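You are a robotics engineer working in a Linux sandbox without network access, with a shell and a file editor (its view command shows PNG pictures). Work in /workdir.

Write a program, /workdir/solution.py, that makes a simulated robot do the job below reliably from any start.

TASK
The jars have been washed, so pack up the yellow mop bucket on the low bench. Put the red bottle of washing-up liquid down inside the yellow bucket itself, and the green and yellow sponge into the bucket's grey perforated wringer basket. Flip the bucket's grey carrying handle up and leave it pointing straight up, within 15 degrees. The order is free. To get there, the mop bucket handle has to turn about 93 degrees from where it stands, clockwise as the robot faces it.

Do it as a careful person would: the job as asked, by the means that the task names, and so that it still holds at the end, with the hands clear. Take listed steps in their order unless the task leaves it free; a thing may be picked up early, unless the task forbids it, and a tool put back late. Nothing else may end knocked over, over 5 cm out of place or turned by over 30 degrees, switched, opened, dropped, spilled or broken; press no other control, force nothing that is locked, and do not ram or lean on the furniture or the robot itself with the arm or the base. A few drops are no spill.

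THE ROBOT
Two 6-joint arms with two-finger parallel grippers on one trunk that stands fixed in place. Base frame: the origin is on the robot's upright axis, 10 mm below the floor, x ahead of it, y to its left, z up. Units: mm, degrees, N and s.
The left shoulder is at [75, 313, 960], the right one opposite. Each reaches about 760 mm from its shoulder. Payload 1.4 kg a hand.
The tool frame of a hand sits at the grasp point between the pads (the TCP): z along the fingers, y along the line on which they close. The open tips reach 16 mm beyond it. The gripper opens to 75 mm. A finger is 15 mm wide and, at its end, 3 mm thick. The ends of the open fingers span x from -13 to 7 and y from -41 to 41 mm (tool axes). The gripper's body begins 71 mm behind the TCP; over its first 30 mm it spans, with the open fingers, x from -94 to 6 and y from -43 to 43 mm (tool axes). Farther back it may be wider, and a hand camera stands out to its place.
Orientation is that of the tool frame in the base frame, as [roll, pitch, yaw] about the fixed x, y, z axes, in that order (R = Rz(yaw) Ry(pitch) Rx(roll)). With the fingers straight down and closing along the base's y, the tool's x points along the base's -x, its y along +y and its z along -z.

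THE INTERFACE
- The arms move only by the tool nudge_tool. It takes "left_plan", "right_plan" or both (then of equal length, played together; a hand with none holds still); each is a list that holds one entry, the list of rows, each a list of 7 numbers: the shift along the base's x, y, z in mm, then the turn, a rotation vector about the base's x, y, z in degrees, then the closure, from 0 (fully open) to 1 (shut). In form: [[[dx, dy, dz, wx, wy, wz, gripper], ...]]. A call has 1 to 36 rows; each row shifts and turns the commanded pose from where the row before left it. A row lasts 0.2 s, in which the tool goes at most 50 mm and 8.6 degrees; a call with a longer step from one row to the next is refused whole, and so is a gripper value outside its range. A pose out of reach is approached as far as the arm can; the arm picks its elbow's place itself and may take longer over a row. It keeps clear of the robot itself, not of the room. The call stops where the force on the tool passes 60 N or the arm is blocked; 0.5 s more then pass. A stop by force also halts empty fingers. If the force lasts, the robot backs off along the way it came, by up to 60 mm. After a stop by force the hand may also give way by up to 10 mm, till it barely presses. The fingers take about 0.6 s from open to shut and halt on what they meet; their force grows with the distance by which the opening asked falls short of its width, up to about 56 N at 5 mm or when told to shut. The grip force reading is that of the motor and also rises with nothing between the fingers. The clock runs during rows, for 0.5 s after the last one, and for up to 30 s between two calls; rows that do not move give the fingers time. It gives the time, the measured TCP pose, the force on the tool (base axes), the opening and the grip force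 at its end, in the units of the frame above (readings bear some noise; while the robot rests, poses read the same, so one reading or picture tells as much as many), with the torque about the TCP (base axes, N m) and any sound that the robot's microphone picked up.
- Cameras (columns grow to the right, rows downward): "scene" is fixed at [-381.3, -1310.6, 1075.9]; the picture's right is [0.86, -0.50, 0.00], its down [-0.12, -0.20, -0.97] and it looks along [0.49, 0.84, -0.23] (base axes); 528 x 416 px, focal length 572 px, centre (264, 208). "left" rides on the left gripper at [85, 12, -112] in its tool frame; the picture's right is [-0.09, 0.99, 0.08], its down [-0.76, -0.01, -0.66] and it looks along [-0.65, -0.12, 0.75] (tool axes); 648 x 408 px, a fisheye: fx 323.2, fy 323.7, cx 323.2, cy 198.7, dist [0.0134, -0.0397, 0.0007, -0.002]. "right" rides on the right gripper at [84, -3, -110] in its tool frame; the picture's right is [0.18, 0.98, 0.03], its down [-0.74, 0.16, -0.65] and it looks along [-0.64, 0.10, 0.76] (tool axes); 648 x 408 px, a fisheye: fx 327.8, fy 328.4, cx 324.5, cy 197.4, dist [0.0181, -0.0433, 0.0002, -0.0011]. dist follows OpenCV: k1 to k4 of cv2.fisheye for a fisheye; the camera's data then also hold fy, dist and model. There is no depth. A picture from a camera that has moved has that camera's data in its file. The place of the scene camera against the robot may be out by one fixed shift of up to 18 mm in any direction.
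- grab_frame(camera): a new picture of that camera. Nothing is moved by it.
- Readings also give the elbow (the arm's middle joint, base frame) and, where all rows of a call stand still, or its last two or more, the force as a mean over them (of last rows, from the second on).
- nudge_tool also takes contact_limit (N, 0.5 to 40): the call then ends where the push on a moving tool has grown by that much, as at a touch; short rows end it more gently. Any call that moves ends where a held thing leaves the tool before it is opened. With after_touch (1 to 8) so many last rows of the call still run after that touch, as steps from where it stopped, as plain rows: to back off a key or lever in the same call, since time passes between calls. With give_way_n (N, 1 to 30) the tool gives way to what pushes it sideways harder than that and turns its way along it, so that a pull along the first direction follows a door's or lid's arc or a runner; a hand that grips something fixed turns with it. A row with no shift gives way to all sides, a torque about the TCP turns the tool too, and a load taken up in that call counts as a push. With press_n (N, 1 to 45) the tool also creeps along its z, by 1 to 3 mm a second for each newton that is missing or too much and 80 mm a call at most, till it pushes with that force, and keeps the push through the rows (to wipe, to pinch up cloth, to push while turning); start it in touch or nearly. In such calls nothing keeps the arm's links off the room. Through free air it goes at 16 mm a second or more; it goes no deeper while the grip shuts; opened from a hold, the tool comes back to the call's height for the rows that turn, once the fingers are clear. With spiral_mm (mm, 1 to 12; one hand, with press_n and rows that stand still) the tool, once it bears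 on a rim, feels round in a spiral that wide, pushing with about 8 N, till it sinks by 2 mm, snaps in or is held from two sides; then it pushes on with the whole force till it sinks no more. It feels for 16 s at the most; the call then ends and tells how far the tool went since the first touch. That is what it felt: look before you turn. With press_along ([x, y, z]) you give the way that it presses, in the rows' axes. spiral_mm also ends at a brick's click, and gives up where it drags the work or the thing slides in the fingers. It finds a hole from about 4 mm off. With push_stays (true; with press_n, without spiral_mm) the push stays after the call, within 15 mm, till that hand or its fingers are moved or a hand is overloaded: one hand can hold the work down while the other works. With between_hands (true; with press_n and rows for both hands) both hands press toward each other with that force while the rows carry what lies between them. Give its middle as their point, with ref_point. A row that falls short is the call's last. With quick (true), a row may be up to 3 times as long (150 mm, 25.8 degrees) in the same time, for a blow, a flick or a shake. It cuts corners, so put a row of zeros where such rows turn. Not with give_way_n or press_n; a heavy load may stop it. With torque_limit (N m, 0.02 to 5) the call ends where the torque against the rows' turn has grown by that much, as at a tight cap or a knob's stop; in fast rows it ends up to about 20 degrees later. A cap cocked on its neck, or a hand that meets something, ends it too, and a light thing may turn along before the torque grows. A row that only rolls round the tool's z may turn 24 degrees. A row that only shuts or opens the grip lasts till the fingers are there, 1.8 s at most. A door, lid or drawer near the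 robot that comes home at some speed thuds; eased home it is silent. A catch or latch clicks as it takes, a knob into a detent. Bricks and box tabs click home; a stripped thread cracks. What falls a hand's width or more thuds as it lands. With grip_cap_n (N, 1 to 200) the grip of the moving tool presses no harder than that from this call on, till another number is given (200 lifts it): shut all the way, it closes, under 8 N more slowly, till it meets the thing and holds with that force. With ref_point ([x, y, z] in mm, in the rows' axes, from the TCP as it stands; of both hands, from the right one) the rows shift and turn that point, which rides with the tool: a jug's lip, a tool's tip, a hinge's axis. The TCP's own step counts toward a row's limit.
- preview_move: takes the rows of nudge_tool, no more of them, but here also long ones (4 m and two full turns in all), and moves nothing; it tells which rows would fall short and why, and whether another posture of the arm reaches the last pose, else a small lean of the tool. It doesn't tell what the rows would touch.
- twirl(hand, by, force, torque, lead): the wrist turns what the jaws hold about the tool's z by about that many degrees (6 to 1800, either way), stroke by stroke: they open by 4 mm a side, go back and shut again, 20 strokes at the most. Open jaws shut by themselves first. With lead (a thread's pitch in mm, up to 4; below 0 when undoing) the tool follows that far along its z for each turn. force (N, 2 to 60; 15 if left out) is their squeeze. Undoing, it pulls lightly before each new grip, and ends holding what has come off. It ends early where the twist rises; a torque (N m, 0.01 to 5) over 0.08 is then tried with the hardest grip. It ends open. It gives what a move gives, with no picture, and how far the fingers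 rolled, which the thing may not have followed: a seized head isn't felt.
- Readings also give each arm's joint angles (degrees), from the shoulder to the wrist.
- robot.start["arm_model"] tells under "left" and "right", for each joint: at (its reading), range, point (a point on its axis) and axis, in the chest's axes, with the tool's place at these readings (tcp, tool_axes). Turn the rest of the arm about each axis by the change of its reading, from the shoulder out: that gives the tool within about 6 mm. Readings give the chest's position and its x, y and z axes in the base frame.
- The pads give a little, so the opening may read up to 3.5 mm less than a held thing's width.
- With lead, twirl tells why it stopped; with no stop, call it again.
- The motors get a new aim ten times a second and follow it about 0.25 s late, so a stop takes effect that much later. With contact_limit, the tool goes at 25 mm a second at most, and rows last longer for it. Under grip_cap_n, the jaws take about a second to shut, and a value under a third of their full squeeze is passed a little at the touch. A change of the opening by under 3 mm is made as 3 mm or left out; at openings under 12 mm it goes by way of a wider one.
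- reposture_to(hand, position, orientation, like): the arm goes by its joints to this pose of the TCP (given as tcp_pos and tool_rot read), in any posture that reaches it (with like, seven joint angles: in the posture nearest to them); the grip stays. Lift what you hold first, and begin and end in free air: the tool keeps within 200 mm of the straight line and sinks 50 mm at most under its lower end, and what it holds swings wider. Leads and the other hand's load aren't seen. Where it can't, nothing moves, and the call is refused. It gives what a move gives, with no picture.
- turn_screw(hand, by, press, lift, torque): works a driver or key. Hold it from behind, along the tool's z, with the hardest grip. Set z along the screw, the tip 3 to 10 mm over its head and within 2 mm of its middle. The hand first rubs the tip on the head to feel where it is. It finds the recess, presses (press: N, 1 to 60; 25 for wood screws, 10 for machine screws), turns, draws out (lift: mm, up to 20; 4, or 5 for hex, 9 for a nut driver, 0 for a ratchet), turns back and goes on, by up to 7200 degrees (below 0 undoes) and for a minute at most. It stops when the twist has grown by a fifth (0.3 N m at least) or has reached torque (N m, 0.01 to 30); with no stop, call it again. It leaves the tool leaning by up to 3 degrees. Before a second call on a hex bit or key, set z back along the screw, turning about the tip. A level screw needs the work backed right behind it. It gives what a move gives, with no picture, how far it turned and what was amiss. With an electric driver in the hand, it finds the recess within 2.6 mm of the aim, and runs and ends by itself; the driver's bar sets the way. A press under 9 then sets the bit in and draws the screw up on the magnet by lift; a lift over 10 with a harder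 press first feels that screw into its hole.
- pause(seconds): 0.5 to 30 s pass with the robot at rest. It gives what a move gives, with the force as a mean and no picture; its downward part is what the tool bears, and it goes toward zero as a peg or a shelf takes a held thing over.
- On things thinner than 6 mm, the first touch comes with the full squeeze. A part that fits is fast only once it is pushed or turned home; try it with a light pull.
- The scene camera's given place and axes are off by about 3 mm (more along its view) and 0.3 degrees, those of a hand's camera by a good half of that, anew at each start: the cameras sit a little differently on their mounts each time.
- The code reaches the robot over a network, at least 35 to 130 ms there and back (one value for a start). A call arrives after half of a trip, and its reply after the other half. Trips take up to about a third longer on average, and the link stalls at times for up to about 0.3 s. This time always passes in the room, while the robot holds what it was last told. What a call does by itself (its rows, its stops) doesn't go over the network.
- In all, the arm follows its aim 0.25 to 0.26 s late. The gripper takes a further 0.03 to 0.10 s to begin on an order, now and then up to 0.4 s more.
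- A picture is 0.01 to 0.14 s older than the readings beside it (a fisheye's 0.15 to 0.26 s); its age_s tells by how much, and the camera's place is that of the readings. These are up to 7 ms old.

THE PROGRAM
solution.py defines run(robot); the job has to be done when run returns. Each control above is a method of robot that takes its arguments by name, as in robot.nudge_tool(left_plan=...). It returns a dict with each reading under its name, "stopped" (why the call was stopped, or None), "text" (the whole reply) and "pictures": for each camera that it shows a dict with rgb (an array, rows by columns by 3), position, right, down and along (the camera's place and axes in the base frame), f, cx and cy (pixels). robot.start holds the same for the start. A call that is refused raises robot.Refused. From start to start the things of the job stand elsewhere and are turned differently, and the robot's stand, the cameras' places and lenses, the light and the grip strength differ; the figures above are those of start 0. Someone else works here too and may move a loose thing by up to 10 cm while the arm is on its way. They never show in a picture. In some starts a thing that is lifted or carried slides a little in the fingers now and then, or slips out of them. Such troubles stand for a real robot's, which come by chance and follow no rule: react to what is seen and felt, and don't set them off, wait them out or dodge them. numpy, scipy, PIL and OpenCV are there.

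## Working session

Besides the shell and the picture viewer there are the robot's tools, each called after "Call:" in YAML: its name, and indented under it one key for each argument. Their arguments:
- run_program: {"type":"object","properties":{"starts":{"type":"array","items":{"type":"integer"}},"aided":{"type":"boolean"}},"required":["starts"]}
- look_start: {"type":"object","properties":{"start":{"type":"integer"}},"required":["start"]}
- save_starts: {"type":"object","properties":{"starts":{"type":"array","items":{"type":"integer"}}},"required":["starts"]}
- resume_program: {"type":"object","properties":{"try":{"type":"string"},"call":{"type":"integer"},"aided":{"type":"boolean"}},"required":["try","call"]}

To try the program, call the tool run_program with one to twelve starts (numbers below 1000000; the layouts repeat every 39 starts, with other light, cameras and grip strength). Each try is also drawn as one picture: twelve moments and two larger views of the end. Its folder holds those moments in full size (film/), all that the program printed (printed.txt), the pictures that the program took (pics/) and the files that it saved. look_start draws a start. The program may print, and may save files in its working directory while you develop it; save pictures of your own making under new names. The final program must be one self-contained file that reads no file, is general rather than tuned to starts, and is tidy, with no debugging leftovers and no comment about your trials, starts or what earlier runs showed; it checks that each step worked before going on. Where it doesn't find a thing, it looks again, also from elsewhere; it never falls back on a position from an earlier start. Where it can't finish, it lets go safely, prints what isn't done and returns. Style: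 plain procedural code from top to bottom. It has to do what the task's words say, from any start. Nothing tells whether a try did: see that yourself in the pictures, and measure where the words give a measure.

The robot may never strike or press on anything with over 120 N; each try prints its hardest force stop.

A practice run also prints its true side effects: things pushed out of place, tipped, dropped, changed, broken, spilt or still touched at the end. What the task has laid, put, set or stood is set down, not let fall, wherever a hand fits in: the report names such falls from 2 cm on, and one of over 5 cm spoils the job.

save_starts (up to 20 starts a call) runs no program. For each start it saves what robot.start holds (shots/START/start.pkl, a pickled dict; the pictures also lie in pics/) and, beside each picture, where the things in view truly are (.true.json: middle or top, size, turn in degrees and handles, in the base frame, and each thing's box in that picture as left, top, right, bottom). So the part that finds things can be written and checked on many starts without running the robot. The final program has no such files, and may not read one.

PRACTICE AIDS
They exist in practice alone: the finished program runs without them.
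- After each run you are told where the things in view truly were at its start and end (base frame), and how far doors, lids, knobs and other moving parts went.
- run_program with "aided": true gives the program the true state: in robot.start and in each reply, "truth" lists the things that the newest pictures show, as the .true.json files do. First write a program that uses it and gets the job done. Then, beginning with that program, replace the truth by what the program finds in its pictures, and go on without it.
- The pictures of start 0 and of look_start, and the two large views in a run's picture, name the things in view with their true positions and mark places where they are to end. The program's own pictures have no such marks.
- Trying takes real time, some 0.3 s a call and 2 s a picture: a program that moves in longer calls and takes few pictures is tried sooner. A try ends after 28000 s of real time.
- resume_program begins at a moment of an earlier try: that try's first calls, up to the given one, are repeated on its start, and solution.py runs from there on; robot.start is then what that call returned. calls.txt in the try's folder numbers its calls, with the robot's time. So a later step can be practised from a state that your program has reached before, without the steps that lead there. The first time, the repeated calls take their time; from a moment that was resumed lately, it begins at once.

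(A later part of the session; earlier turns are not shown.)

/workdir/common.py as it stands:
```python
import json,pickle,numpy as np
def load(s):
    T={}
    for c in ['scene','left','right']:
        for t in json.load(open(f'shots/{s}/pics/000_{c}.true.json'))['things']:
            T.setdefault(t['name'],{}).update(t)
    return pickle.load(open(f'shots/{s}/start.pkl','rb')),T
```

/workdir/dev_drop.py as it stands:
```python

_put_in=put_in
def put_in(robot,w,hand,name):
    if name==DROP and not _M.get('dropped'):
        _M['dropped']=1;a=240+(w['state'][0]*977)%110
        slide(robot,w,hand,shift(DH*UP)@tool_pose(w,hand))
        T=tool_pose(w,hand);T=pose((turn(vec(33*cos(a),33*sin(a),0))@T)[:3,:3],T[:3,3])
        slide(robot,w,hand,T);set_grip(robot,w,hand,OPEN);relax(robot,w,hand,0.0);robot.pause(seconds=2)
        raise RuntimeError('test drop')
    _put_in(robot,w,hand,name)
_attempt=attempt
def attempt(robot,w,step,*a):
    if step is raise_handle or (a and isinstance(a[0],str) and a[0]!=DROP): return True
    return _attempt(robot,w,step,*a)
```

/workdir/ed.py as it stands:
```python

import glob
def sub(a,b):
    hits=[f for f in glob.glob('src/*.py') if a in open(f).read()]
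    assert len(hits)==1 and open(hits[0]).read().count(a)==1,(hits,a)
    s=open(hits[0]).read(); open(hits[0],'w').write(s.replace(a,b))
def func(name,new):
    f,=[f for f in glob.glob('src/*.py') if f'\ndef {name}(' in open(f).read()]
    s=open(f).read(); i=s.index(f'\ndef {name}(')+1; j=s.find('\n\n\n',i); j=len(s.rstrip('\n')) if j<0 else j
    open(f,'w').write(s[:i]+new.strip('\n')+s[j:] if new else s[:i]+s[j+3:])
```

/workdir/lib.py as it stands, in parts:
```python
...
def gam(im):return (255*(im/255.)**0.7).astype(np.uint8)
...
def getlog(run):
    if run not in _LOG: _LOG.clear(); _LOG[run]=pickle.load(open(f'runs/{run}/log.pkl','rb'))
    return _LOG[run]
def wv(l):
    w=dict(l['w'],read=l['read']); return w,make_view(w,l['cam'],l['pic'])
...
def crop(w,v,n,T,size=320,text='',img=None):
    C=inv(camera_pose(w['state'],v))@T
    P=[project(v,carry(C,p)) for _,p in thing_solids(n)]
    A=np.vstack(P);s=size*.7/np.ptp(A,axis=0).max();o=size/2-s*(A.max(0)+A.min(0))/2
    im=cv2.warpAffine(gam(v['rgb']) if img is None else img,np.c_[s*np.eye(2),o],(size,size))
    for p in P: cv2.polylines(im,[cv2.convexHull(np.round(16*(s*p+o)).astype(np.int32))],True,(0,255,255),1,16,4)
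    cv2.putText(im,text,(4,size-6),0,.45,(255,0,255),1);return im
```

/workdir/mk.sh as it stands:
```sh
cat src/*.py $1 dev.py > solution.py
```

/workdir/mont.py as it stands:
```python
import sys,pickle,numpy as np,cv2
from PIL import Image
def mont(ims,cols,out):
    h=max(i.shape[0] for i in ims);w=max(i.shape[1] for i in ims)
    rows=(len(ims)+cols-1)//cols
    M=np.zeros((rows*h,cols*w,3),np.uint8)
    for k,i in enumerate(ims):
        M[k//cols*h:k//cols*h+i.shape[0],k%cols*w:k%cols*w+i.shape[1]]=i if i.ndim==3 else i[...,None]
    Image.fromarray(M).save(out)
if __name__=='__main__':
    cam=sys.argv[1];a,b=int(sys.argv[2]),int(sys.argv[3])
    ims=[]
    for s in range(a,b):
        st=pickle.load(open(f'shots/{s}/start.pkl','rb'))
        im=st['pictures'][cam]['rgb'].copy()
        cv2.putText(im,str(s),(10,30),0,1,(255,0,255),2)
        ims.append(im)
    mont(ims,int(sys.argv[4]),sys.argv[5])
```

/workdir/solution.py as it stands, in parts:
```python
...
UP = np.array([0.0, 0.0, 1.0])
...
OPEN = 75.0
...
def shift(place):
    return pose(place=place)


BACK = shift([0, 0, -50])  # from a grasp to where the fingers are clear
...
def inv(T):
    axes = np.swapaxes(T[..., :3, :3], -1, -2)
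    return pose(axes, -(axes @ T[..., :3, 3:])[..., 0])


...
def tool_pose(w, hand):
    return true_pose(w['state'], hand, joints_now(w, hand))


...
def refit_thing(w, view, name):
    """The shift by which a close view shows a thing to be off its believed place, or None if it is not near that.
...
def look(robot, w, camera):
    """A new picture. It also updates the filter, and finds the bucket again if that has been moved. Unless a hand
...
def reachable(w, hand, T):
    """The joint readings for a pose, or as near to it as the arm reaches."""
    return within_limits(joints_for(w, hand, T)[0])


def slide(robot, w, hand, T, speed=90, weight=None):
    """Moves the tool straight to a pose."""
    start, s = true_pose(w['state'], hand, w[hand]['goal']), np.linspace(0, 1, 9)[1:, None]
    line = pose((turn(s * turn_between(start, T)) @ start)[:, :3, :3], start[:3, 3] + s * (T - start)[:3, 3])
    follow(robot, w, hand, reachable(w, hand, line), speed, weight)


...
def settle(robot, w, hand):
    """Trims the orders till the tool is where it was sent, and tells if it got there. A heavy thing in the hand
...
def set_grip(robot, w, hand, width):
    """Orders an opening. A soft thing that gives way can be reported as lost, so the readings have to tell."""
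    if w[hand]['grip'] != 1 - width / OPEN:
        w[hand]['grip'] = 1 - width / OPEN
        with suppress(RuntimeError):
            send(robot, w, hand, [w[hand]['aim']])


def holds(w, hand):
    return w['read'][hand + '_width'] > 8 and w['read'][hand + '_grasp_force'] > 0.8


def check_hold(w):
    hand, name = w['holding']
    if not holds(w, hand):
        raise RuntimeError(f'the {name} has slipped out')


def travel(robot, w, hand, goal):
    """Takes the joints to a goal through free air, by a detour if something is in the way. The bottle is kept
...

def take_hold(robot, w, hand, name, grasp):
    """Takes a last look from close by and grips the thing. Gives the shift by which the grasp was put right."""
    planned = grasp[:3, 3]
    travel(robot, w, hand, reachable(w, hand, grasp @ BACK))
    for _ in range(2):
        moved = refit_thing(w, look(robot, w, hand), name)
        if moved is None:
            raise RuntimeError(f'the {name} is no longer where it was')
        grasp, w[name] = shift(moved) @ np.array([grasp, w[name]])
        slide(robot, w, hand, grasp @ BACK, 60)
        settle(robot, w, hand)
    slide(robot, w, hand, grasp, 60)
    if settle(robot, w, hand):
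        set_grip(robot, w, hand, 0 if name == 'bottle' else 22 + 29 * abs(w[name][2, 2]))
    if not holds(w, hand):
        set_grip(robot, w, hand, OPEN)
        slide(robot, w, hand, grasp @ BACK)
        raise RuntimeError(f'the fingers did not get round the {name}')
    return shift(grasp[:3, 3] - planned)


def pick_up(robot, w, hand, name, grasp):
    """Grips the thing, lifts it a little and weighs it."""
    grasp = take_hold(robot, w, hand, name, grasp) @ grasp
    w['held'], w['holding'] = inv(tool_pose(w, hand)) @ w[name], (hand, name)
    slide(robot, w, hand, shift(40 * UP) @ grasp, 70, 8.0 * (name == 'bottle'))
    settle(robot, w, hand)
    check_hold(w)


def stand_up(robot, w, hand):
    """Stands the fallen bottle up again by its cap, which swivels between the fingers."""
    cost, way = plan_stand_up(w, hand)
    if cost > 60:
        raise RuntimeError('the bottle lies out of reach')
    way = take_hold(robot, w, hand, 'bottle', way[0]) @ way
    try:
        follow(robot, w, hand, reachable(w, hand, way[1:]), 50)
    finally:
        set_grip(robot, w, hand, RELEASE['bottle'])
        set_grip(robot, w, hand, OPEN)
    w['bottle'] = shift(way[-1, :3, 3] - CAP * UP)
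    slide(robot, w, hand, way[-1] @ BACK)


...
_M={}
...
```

Call:
run_program:
  starts: [14,32,19,35,6]
  aided: true

```text
start 14: the program ran to its end; ended at 331 s after 136 calls; force stops 0; side effects: washing up liquid was dropped, not set down; washing-up liquid was let fall 13 cm into its place; picture: runs/026_start14/film.png
truly, at the start (base frame, mm): washing-up liquid middle [605.0, 348.0, 501.0], turned -124.0 degrees; mop bucket top [637.0, 45.0, 393.0], turned -175.0 degrees; sponge middle [556.0, -199.0, 405.0]; mop bucket top [482.0, 32.0, 546.0], turned -175.0 degrees; mop bucket handle middle [539.0, 130.0, 630.0], turned to 93.0 degrees (shut 93.0, open -93.0)
truly, at the end (base frame, mm): washing-up liquid middle [551.0, 416.0, 414.0], turned -100.0 degrees; mop bucket top [638.0, 49.0, 393.0], turned -171.0 degrees; sponge middle [556.0, -199.0, 405.0]; mop bucket top [485.0, 24.0, 546.0], turned -171.0 degrees; mop bucket handle middle [534.0, 126.0, 630.0], turned to 93.0 degrees (shut 93.0, open -93.0); jar lid middle [570.0, -505.0, 806.0], turned -83.0 degrees
truly, parts that move: mop bucket handle turns from 93 (shut) to -93 (open) degrees: 93 at the start, 93 to 93 on the way, 93 at the end
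Mishap: test drop
Mishap: the bottle is no longer where it was
Mishap: the bottle is no longer where it was
Mishap: the bottle is no longer where it was
Mishap: the bottle is no longer where it was
Not done: putting the bottle in.

start 32: the program ran to its end; ended at 238 s after 80 calls; force stops 0; side effects: none; picture: runs/026_start32/film.png
truly, at the start (base frame, mm): washing-up liquid middle [611.0, 265.0, 500.0], turned 139.0 degrees; sponge middle [385.0, -214.0, 404.0]; mop bucket top [644.0, 37.0, 545.0], turned -8.0 degrees; mop bucket handle middle [568.0, -46.0, 629.0], turned to 93.0 degrees (shut 93.0, open -93.0)
truly, at the end (base frame, mm): washing-up liquid middle [448.0, 352.0, 413.0], turned -73.0 degrees; mop bucket top [491.0, 57.0, 392.0], turned -7.0 degrees; sponge middle [385.0, -214.0, 404.0]; mop bucket handle middle [568.0, -46.0, 629.0], turned to 93.0 degrees (shut 93.0, open -93.0); jar lid middle [466.0, -570.0, 805.0], turned -104.0 degrees
truly, parts that move: mop bucket handle turns from 93 (shut) to -93 (open) degrees: 93 at the start, 93 to 93 on the way, 93 at the end
Mishap: test drop
Mishap: the bottle is no longer where it was
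Mishap: the bottle is no longer where it was
Mishap: the bottle is no longer where it was
Mishap: the bottle is no longer where it was
Not done: putting the bottle in.

start 19: the program ran to its end; ended at 239 s after 108 calls; force stops 0; side effects: none; picture: runs/026_start19/film.png
truly, at the start (base frame, mm): washing-up liquid middle [551.0, 301.0, 492.0], turned -80.0 degrees; mop bucket top [475.0, 44.0, 383.0], turned -6.0 degrees; sponge middle [501.0, -204.0, 395.0]; mop bucket top [630.0, 29.0, 536.0], turned -6.0 degrees; mop bucket handle middle [556.0, -57.0, 620.0], turned to 93.0 degrees (shut 93.0, open -93.0)
truly, at the end (base frame, mm): washing-up liquid middle [463.0, 46.0, 496.0], turned -90.0 degrees; sponge middle [501.0, -204.0, 395.0]; mop bucket top [630.0, 29.0, 536.0], turned -6.0 degrees; mop bucket handle middle [556.0, -57.0, 620.0], turned to 93.0 degrees (shut 93.0, open -93.0)
truly, parts that move: mop bucket handle turns from 93 (shut) to -93 (open) degrees: 93 at the start, 93 to 93 on the way, 93 at the end
Mishap: test drop
Done: the bucket is packed and its handle is up.

start 35: the program ran to its end; ended at 224 s after 79 calls; force stops 0; side effects: washing up liquid was dropped, not set down; washing-up liquid was let fall 13 cm into its place; picture: runs/026_start35/film.png
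truly, at the start (base frame, mm): washing-up liquid middle [478.0, 335.0, 499.0], turned -55.0 degrees; mop bucket top [554.0, -18.0, 391.0], turned 89.0 degrees; sponge middle [447.0, -293.0, 403.0]; mop bucket top [556.0, 137.0, 544.0], turned 89.0 degrees; mop bucket handle middle [648.0, 71.0, 628.0], turned to 93.0 degrees (shut 93.0, open -93.0)
truly, at the end (base frame, mm): washing-up liquid middle [441.0, 246.0, 412.0], turned -60.0 degrees; sponge middle [447.0, -293.0, 403.0]; mop bucket top [556.0, 137.0, 544.0], turned 89.0 degrees; mop bucket handle middle [648.0, 71.0, 628.0], turned to 93.0 degrees (shut 93.0, open -93.0); jar lid middle [587.0, -606.0, 804.0], turned -131.0 degrees
truly, parts that move: mop bucket handle turns from 93 (shut) to -93 (open) degrees: 93 at the start, 93 to 93 on the way, 93 at the end
Mishap: test drop
Mishap: the bottle is no longer where it was
Mishap: the bottle is no longer where it was
Mishap: the bottle is no longer where it was
Mishap: the bottle is no longer where it was
Not done: putting the bottle in.

start 6: the program ran to its end; ended at 228 s after 104 calls; force stops 0; side effects: washing up liquid was dropped, not set down; washing-up liquid was let fall 13 cm into its place; picture: runs/026_start6/film.png
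truly, at the start (base frame, mm): washing-up liquid middle [538.0, 409.0, 497.0], turned 159.0 degrees; mop bucket top [422.0, 199.0, 388.0], turned 2.0 degrees; sponge middle [461.0, -54.0, 401.0]; mop bucket top [577.0, 203.0, 541.0], turned 2.0 degrees; mop bucket handle middle [515.0, 109.0, 626.0], turned to 93.0 degrees (shut 93.0, open -93.0)
truly, at the end (base frame, mm): washing-up liquid middle [496.0, 383.0, 409.0], turned 126.0 degrees; mop bucket top [423.0, 196.0, 388.0], turned 1.0 degrees; sponge middle [461.0, -54.0, 401.0]; mop bucket top [578.0, 200.0, 541.0], turned 1.0 degrees; mop bucket handle middle [515.0, 105.0, 626.0], turned to 93.0 degrees (shut 93.0, open -93.0)
truly, parts that move: mop bucket handle turns from 93 (shut) to -93 (open) degrees: 93 at the start, 93 to 93 on the way, 93 at the end
Mishap: stopped in row 11 (left hand): the held thing left the tool; the commanded pose is
Mishap: stopped in row 9 (left hand): the held thing left the tool; the commanded pose is 
! 73 heard: thud
Mishap: test drop
Mishap: the bottle lies out of reach
Mishap: the bottle lies out of reach
Mishap: the bottle lies out of reach
Mishap: the bottle lies out of reach
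Not done: putting the bottle in.
```

```bash
cd /workdir && export OMP_NUM_THREADS=1 OPENBLAS_NUM_THREADS=1; grep -h "plan bottle\|grip take\|Mishap: st\|place\|standup" runs/026_start6/full.txt | head -10 | sed 's/  */ /g' | cut -c1-130; for s in 14 32 35; do grep -h -A1 "standup" runs/026_start$s/full.txt | head -2 | sed 's/  */ /g' | cut -c1-110; done; python - <<'E'
from lib import *
import re,lib
C=pickle.load(open('runs/026_start6/calls.pkl','rb'))
for i,(n,kw,r) in enumerate(C):
    if r.get('stopped'): print(i,r['left_width'],r['left_grasp_force'])
ims=[]
for s in (14,32,35):
    run=f'026_start{s}';t=open(f'runs/{run}/full.txt').read().split('test drop')[1]
    l=getlog(run)[int(re.findall(r'\[(\d+) c\d+ t\d+\] refit',t)[0])];w,v=wv(l)
    ims.append(crop(w,v,'bottle',w['bottle'],330))
for l in [l for l in getlog('026_start6') if 'take_hold/_grip' in l['tag']][:2]: ims.append(gam(l['pic']['rgb'])[20:350,160:490])
cv2.imwrite('v/a.png',np.hstack(ims)[...,::-1])
E
```

```text
[12 c23 t76] plan bottle left [0. 0.] q [13. 88. 51. 32. 93. 15.] held [10. 0. 81.]
[15 c34 t95] grip take_hold l lag [-0.2 -1.5 -1. ] w 30.0 53.2 B [ 1.3 0.3 -0.4] [512.0, 202.0] 93.0
Mishap: stopped in row 11 (left hand): the held thing left the tool; the commanded pose is now the measured one
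[17 c40 t103] plan bottle left [0. 0.] q [13. 90. 46. 35. 92. 9.] held [10. 0. 81.]
[20 c53 t123] grip take_hold l lag [-0. -1.5 0.6] w 30.0 53.9 B [ 1.4 0.3 -0.4] [512.0, 202.0] 93.0
Mishap: stopped in row 9 (left hand): the held thing left the tool; the commanded pose is now the measured one
[22 c59 t131] plan bottle left [0. 0.] q [14. 87. 52. 32. 90. -5.] held [ 9. 0. 81.]
[25 c67 t144] grip take_hold l lag [ 2. 1. -0.7] w 29.9 53.9 B [ 1.5 0.4 -0.4] [512.0, 202.0] 93.0
[31 c89 t204] standup left 264 [191. -16. -74. 95.] 361
[33 c92 t207] standup left 263 [191. -16. -73. 95.] 362
[32 c82 t210] standup left 4 [192. 1. -37. 75.] 425
[33 c84 t218] refit bottle None 0.3 was [0.2 0.9 4.4] dyaw 0 tilt 90/90 B [4.9 0.8 1.5] [502.0, 31.0] 93.0
[22 c57 t159] standup left 2 [169. 0. -42. 53.] 298
[23 c59 t169] refit bottle None -0.59 was [-7.9 5.9 3.4] dyaw 0 tilt 90/90 B [-2.6 3.3 0.4] [580.0, 45.0] 93.0
[20 c55 t160] standup left 4 [192. 57. -37. 14.] 319
[21 c57 t168] refit bottle None 0.58 was [-1.3 1.2 1.7] dyaw 1 tilt 90/90 B [ 3.1 1.4 -1.3] [555.0, 72.0] 93.0
34 0.0 42.0
53 0.0 40.9
```

View /workdir/v/a.png

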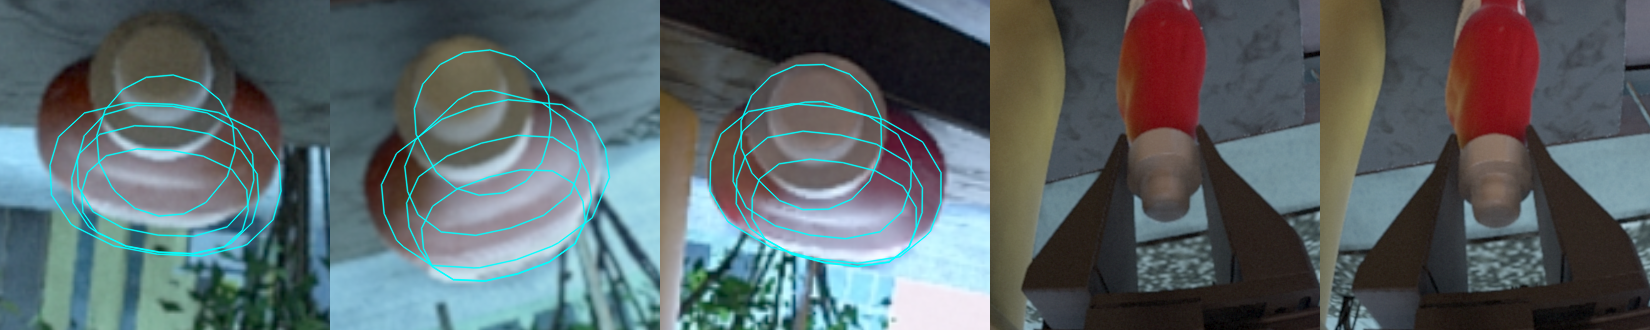

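```bash
cd /workdir && python - <<'E'
from ed import *
func('take_hold','''
def take_hold(robot, w, hand, name, grasp):
    """Slides the open fingers round a thing and grips it."""
    slide(robot, w, hand, grasp, 60)
    if settle(robot, w, hand):
        set_grip(robot, w, hand, 0 if name == 'bottle' else 22 + 29 * abs(w[name][2, 2]))
    if not holds(w, hand):
        set_grip(robot, w, hand, OPEN)
        slide(robot, w, hand, grasp @ BACK)
        raise RuntimeError(f'the fingers did not get round the {name}')
''')
func('pick_up','''
def pick_up(robot, w, hand, name, grasp):
    """Takes a last look from close by, grips the thing, lifts it a little and weighs it."""
    travel(robot, w, hand, reachable(w, hand, grasp @ BACK))
    for _ in range(2):
        moved = refit_thing(w, look(robot, w, hand), name)
        if moved is None:
            raise RuntimeError(f'the {name} is no longer where it was')
        grasp, w[name] = shift(moved) @ np.array([grasp, w[name]])
        slide(robot, w, hand, grasp @ BACK, 60)
        settle(robot, w, hand)
    take_hold(robot, w, hand, name, grasp)
    w['held'], w['holding'] = inv(tool_pose(w, hand)) @ w[name], (hand, name)
    slide(robot, w, hand, shift(40 * UP) @ grasp, 70, 8.0 * (name == 'bottle'))
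    settle(robot, w, hand)
    check_hold(w)
''')
sub("    way = take_hold(robot, w, hand, 'bottle', way[0]) @ way\n","    travel(robot, w, hand, reachable(w, hand, way[0] @ BACK))\n    take_hold(robot, w, hand, 'bottle', way[0])\n")
E
sh mk.sh; (echo; echo "DROP,DH='bottle',0"; cat dev_drop.py) >> solution.py; python -c "import solution"
```

```text
(no output)
```

Call:
run_program:
  starts: [14,32,35]
  aided: true

```text
start 14: the program ran to its end; ended at 509 s after 203 calls; force stops 0; side effects: none; picture: runs/027_start14/film.png
truly, at the start (base frame, mm): washing-up liquid middle [605.0, 348.0, 501.0], turned -124.0 degrees; mop bucket top [637.0, 45.0, 393.0], turned -175.0 degrees; sponge middle [556.0, -199.0, 405.0]; mop bucket top [482.0, 32.0, 546.0], turned -175.0 degrees; mop bucket handle middle [539.0, 130.0, 630.0], turned to 93.0 degrees (shut 93.0, open -93.0)
truly, at the end (base frame, mm): washing-up liquid middle [849.0, 212.0, 66.0], turned 6.0 degrees; mop bucket top [627.0, 38.0, 393.0], turned -172.0 degrees; sponge middle [556.0, -199.0, 405.0]; mop bucket top [474.0, 16.0, 546.0], turned -172.0 degrees; mop bucket handle middle [524.0, 117.0, 630.0], turned to 93.0 degrees (shut 93.0, open -93.0); jar lid middle [570.0, -505.0, 806.0], turned -83.0 degrees
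truly, parts that move: mop bucket handle turns from 93 (shut) to -93 (open) degrees: 93 at the start, 93 to 93 on the way, 93 at the end
! 65 heard: thud, thud, thud
Mishap: test drop
Mishap: the bottle is not to be seen on the bench
Mishap: the bottle is not to be seen on the bench
Mishap: the bottle is not to be seen on the bench
Mishap: the bottle is not to be seen on the bench
Not done: putting the bottle in.

start 32: the program ran to its end; ended at 178 s after 74 calls; force stops 0; side effects: washing up liquid was dropped, not set down; washing-up liquid was let fall 9 cm into its place; picture: runs/027_start32/film.png
truly, at the start (base frame, mm): washing-up liquid middle [611.0, 265.0, 500.0], turned 139.0 degrees; sponge middle [385.0, -214.0, 404.0]; mop bucket top [644.0, 37.0, 545.0], turned -8.0 degrees; mop bucket handle middle [568.0, -46.0, 629.0], turned to 93.0 degrees (shut 93.0, open -93.0)
truly, at the end (base frame, mm): washing-up liquid middle [598.0, 207.0, 413.0], turned 104.0 degrees; sponge middle [385.0, -214.0, 404.0]; mop bucket handle middle [567.0, -57.0, 629.0], turned to 93.0 degrees (shut 93.0, open -93.0); jar lid middle [466.0, -570.0, 805.0], turned -104.0 degrees
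truly, parts that move: mop bucket handle turns from 93 (shut) to -93 (open) degrees: 93 at the start, 93 to 93 on the way, 93 at the end
Mishap: test drop
Mishap: the bottle lies out of reach
Mishap: the bottle lies out of reach
Mishap: the bottle lies out of reach
Mishap: the bottle lies out of reach
Not done: putting the bottle in.

start 35: the program ran to its end; ended at 183 s after 67 calls; force stops 0; side effects: washing up liquid was dropped, not set down; washing-up liquid was let fall 9 cm into its place; picture: runs/027_start35/film.png
truly, at the start (base frame, mm): washing-up liquid middle [478.0, 335.0, 499.0], turned -55.0 degrees; mop bucket top [554.0, -18.0, 391.0], turned 89.0 degrees; sponge middle [447.0, -293.0, 403.0]; mop bucket top [556.0, 137.0, 544.0], turned 89.0 degrees; mop bucket handle middle [648.0, 71.0, 628.0], turned to 93.0 degrees (shut 93.0, open -93.0)
truly, at the end (base frame, mm): washing-up liquid middle [475.0, 244.0, 412.0], turned -49.0 degrees; sponge middle [447.0, -293.0, 403.0]; mop bucket top [556.0, 137.0, 544.0], turned 89.0 degrees; mop bucket handle middle [648.0, 71.0, 628.0], turned to 93.0 degrees (shut 93.0, open -93.0); jar lid middle [587.0, -606.0, 804.0], turned -131.0 degrees
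truly, parts that move: mop bucket handle turns from 93 (shut) to -93 (open) degrees: 93 at the start, 93 to 93 on the way, 93 at the end
Mishap: test drop
Mishap: the bottle lies out of reach
Mishap: the bottle lies out of reach
Mishap: the bottle lies out of reach
Mishap: the bottle lies out of reach
Not done: putting the bottle in.
```

```bash
cd /workdir && for s in 14 32 35; do tail -n 2 runs/026_start$s/calls.txt | cut -c1-100; done; cat > dev_resume.py <<'E'

_M['dropped']=1
_run2=run
def run(robot):
    pics={}
    for c in('scene','left','right'):
        r=robot.grab_frame(camera=c);pics[c]=r['pictures'][c];robot.start.update(r)
    robot.start['pictures']=pics
    _run2(robot)
E
sh mk.sh; (echo; echo "DROP,DH='bottle',0"; cat dev_drop.py dev_resume.py) >> solution.py; python -c "import solution"
```

```text
135 330.1 s nudge_tool
136 331.1 s nudge_tool
79 236.5 s nudge_tool
80 237.5 s nudge_tool
78 223.2 s nudge_tool
79 224.2 s nudge_tool
```

Call:
resume_program:
  try: "026_start14"
  call: 136
  aided: true

```text
start 14: the program ran to its end; ended at 833 s after 172 calls; force stops 0; side effects: washing up liquid was dropped, not set down; washing-up liquid was let fall 39 cm into its place; picture: runs/028_start14/film.png
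truly, at the start (base frame, mm): washing-up liquid middle [605.0, 348.0, 501.0], turned -124.0 degrees; mop bucket top [637.0, 45.0, 393.0], turned -175.0 degrees; sponge middle [556.0, -199.0, 405.0]; mop bucket top [482.0, 32.0, 546.0], turned -175.0 degrees; mop bucket handle middle [539.0, 130.0, 630.0], turned to 93.0 degrees (shut 93.0, open -93.0)
truly, at the end (base frame, mm): washing-up liquid middle [784.0, 526.0, 66.0], turned -171.0 degrees; mop bucket top [638.0, 49.0, 393.0], turned -171.0 degrees; sponge middle [556.0, -199.0, 405.0]; mop bucket top [485.0, 24.0, 546.0], turned -171.0 degrees; mop bucket handle middle [534.0, 126.0, 630.0], turned to 93.0 degrees (shut 93.0, open -93.0); jar lid middle [570.0, -505.0, 806.0], turned -83.0 degrees
truly, parts that move: mop bucket handle turns from 93 (shut) to -93 (open) degrees: 93 at the start, 93 to 93 on the way, 93 at the end
! 31 heard: thud
Mishap: the bottle is not to be seen on the bench
Mishap: the bottle is not to be seen on the bench
Mishap: the bottle is not to be seen on the bench
Mishap: the bottle is not to be seen on the bench
Not done: putting the bottle in.
```

Call:
resume_program:
  try: "026_start32"
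  call: 80
  aided: true

```text
start 32: the program ran to its end; ended at 1008 s after 297 calls; force stops 0; side effects: none; picture: runs/029_start32/film.png
truly, at the start (base frame, mm): washing-up liquid middle [611.0, 265.0, 500.0], turned 139.0 degrees; sponge middle [385.0, -214.0, 404.0]; mop bucket top [644.0, 37.0, 545.0], turned -8.0 degrees; mop bucket handle middle [568.0, -46.0, 629.0], turned to 93.0 degrees (shut 93.0, open -93.0)
truly, at the end (base frame, mm): washing-up liquid middle [531.0, 359.0, 413.0], turned -69.0 degrees; sponge middle [385.0, -214.0, 404.0]; mop bucket handle middle [568.0, -46.0, 629.0], turned to 93.0 degrees (shut 93.0, open -93.0); jar lid middle [466.0, -570.0, 805.0], turned -104.0 degrees
truly, parts that move: mop bucket handle turns from 93 (shut) to -93 (open) degrees: 93 at the start, 93 to 93 on the way, 93 at the end
Mishap: the bottle is not to be seen on the bench
Mishap: the bottle is not to be seen on the bench
Mishap: the bottle is not to be seen on the bench
Mishap: the bottle is not to be seen on the bench
Not done: putting the bottle in.
```

Call:
resume_program:
  try: "026_start35"
  call: 79
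  aided: true

```text
start 35: the program ran to its end; ended at 424 s after 89 calls; force stops 0; side effects: none; picture: runs/030_start35/film.png
truly, at the start (base frame, mm): washing-up liquid middle [478.0, 335.0, 499.0], turned -55.0 degrees; mop bucket top [554.0, -18.0, 391.0], turned 89.0 degrees; sponge middle [447.0, -293.0, 403.0]; mop bucket top [556.0, 137.0, 544.0], turned 89.0 degrees; mop bucket handle middle [648.0, 71.0, 628.0], turned to 93.0 degrees (shut 93.0, open -93.0)
truly, at the end (base frame, mm): washing-up liquid middle [519.0, -17.0, 503.0], turned -1.0 degrees; sponge middle [447.0, -293.0, 403.0]; mop bucket top [556.0, 137.0, 544.0], turned 89.0 degrees; mop bucket handle middle [648.0, 71.0, 628.0], turned to 93.0 degrees (shut 93.0, open -93.0); jar lid middle [587.0, -606.0, 804.0], turned -131.0 degrees
truly, parts that move: mop bucket handle turns from 93 (shut) to -93 (open) degrees: 93 at the start, 93 to 93 on the way, 93 at the end
Done: the bucket is packed and its handle is up.
```

```bash
cd /workdir && ls && wc -l src/*.py && cat mk.sh lg.sh && cat dev.py | head -80
```

```text
A.pkl
D.pkl
D2.pkl
D3.pkl
cache_bottle.pkl
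cache_sponge.pkl
common.py
dev.py
dev_drop.py
dev_resume.py
devlib.py
e1.py
e10.py
e2.py
e3.py
e4.py
e5.py
e6.py
e7.py
e8.py
e9.py
ed.py
f1.py
f2.py
f3.py
f4.py
f5.py
f6.py
f7.py
kin.py
lg.sh
lib.py
mk.sh
mont.py
pics
runs
shots
show.py
solution.py
src
src_v1
src_v2
src_v3
src_v4
start0
summ.py
t1.py
t10.py
t11.py
t12.py
t13.py
t14.py
t15.py
t2.py
t20.py
t21.py
t22.py
t23.py
t24.py
t25.py
t26.py
t27.py
t28.py
t29.py
t3.py
t30.py
t31.py
t32.py
t33.py
t34.py
t35.py
t36.py
t37.py
t38.py
t39.py
t4.py
t40.py
t41.py
t42.py
t43.py
t5.py
t6.py
t7.py
t8.py
t9.py
v
vis0.py
x_move.py
x_plan.py
  135 src/a_head.py
  120 src/b_cam.py
  165 src/c_bucket.py
  105 src/e_room.py
  167 src/f_things.py
  189 src/g_move.py
  219 src/h_plan.py
  381 src/i_steps.py
 1481 total
cat src/*.py $1 dev.py > solution.py
# lg.sh run from to [grep -v pattern]
sed -n "$2,$3p" runs/$1/full.txt | sed 's/  */ /g; s/\[ /[/g; s/ \]/]/g; s/\.0\b//g' | cut -c1-160


# ================= DEV wrapper
import pickle as _pk, traceback as _tb, time as _time, copy as _copy, sys as _sys
class _Spy:
    def __init__(s, robot):
        s.r=robot; s.start=robot.start; s.Refused=robot.Refused; s.log=[]; s.calls=[]; s.last=dict(robot.start); s.truth={}; s.w=None
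        s.note(robot.start)
        for c,p in robot.start['pictures'].items(): s.pic(c,p)
    def note(s,r):
        for t in r.get('truth') or []: s.truth.setdefault(t['name'],{}).update(t)
    def pic(s,c,p):
        st=[f.name for f in _tb.extract_stack() if f.name not in('call','wrapped','pic','grab','look','run','attempt','<module>') and not f.name.startswith('_run')]
        s.log.append(dict(tag=f"c{len(s.calls)} {'/'.join(st[-2:])}",cam=c,pic=p,truth=_copy.deepcopy(s.truth),w=s.w and _copy.deepcopy({k:v for k,v in s.w.items() if k!='read'}),read={k:v for k,v in s.last.items() if k not in('pictures','truth','text')}))
    def __getattr__(s,name):
        def call(**kw):
            r=getattr(s.r,name)(**kw); s.last.update(r); s.note(r)
            s.calls.append((name,kw,{k:v for k,v in r.items() if k!='pictures'}))
            if name=='grab_frame': s.pic(kw['camera'],r['pictures'][kw['camera']])
            else:
                x=[l for l in r['text'].splitlines() if not l.startswith(('t:','left_','right_','chest','left joints allow','right joints allow','stops so far','stopped','hardest'))]
                if x: print('!',len(s.calls)-1,' / '.join(x))
            return r
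        return call
def _tt(n):
    t=SPY.truth.get({'bottle':'washing-up liquid'}.get(n,n))
    if not t: return np.zeros(3),0,0
    if n=='bottle': return np.array(t['centre']),t['yaw'],t['tilt']
    c=np.array(t['corners'])[:,:2];d=max([c[1]-c[0],c[2]-c[1]],key=np.linalg.norm)
    return np.array(t['centre']),atan2(d[1],d[0]),t['top_z']-t['centre'][2]
def _e(n,P):
    if P is None: return 'None'
    c,y,t=_tt(n); return f"{P[:3,3]-c} dyaw {(atan2(P[1,0],P[0,0])-y+90)%180-90:.0f} tilt {np.degrees(np.arccos(np.clip(P[2,2],-1,1))):.0f}/{t}"
def _B(w):
    hd=SPY.truth.get('mop bucket handle')
    return f"B {w['state'][:3]-hd['pivot']+246*UP} {hd['pivot'][:2]} {hd['now']}" if hd else f"B {w['state'][:4]}"
def _h(w,h): return f"{h[0]} lag {lag(w,h)} w {w['read'][h+'_width']} {w['read'][h+'_grasp_force']}"
def _P(*a): print(f"[{len(SPY.log)-1} c{len(SPY.calls)} t{SPY.last['t']:.0f}]",*a)
def _hook(name,after,before=None):
    f=globals()[name]
    def wrapped(*a,**k):
        if before: before(*a,**k)
        r=f(*a,**k)
        if after: after(r,*a,**k)
        return r
    globals()[name]=wrapped
_M={}
_hook('make_view',lambda r,w,*a:setattr(SPY,'w',w))
_hook('fit_thing',lambda r,*a:_M.update(m=round(r[1],2)))
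_hook('optimise',lambda r,*a:_M.update(p=r[0],c=round(r[1],1)))
_hook('spot_thing',lambda r,w,v,n:_P('spot',n,v['camera'],_e(n,r),_M.get('m'),_B(w)))
_hook('refit_thing',lambda r,w,v,n,*a:_P('refit',n,r,_M.get('m'),'was',_e(n,w[n]),_B(w)))
_hook('spot_jar',lambda r,*a:_P('jar',r,SPY.truth.get('jar lid',{}).get('centre')))
_hook('search_bucket',lambda r,w,v:print('SEARCH' if len(SPY.log)>3 else 'search',len(SPY.log)-1,r,w['state'][:4]-_M['s'],_B(w)),lambda w,v:_M.update(s=w['state'][:4].copy()))
_hook('plan_grasp',lambda r,w,h,n:_P('plan',n,h,np.round(r[1:],1),'q',joints_for(w,h,r[0])[0].round(),'held',(inv(r[0])@w[n])[:3,3].round()))
_hook('plan_place',lambda r,w,h,n:_P('place',round(r[1],1),_M['p'],_h(w,h),f"W {w[h]['weight']:.1f}",_e(n,tool_pose(w,h)@w['held'])))
_hook('plan_push',lambda r,w,h,s,d,*a:_P('push',h,carry(inv(bucket_pose(w['state'])),s[None])[0].round(),round(r[0]),_M['p'].round(1)))
_hook('plan_drag',lambda r,w,h,s:_P('push',h,'[drag]',round(r[0]),_M['p'].round()))
_hook('plan_stand_up',lambda r,w,h:_P('standup',h,round(r[0]),_M['p'].round(),round(span(h,r[1][0,:3,3]))))
_hook('plan_handle',lambda r,w,h:_P('plan_handle',h,round(r[0],1),r[1].round()))
_hook('spot_handle',lambda r,w,v:print('handle',np.round(r),_B(w)))
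_hook('is_packed',lambda r,rb,w,n:_M.pop('ip') and _P('packed',n,r,carry(inv(bucket_pose(w['state'])),_tt(n)[0][None])[0],_tt(n)[2],_B(w)),lambda rb,w,n:_M.update(ip=n in w['carrier']))
_hook('slide_bucket',lambda r,rb,w,s:print('drawn',s,w['state'][:3]-w['home'],round(w['state'][3]),_B(w)))
def _grip(r,rb,w,h,width,*a):
    fn=_sys._getframe(2).f_code.co_name
    if fn in('take_hold','set_down','stand_up','drag'): rb.grab_frame(camera=h); _P('grip',fn,_h(w,h),_B(w))
_hook('set_grip',_grip)
_hook('settle',lambda r,rb,w,h:np.linalg.norm(lag(w,h))>5 and _P('  settle',_h(w,h),round(w[h]['weight'],1)))
def _sl(r,rb,w,h,*a):
    fn=_sys._getframe(2).f_code.co_name
    if fn in('move_in','haul'): fn=_sys._getframe(3).f_code.co_name
    if fn!='slide': _P('  mv',fn,_h(w,h),_e(w['holding'][1],tool_pose(w,h)@w['held']) if w['holding'] else '',_B(w))
_hook('slide',_sl);_hook('follow',lambda r,rb,w,h,*a:_sys._getframe(2).f_code.co_name in('slide','travel','settle') or _P('  fl',_sys._getframe(2).f_code.co_name,_h(w,h),_B(w)))
_run=run
def run(robot):
    global SPY
    np.set_printoptions(precision=1,suppress=True,linewidth=200)
    SPY=_Spy(robot)
    import io,contextlib
    buf=io.StringIO()
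```

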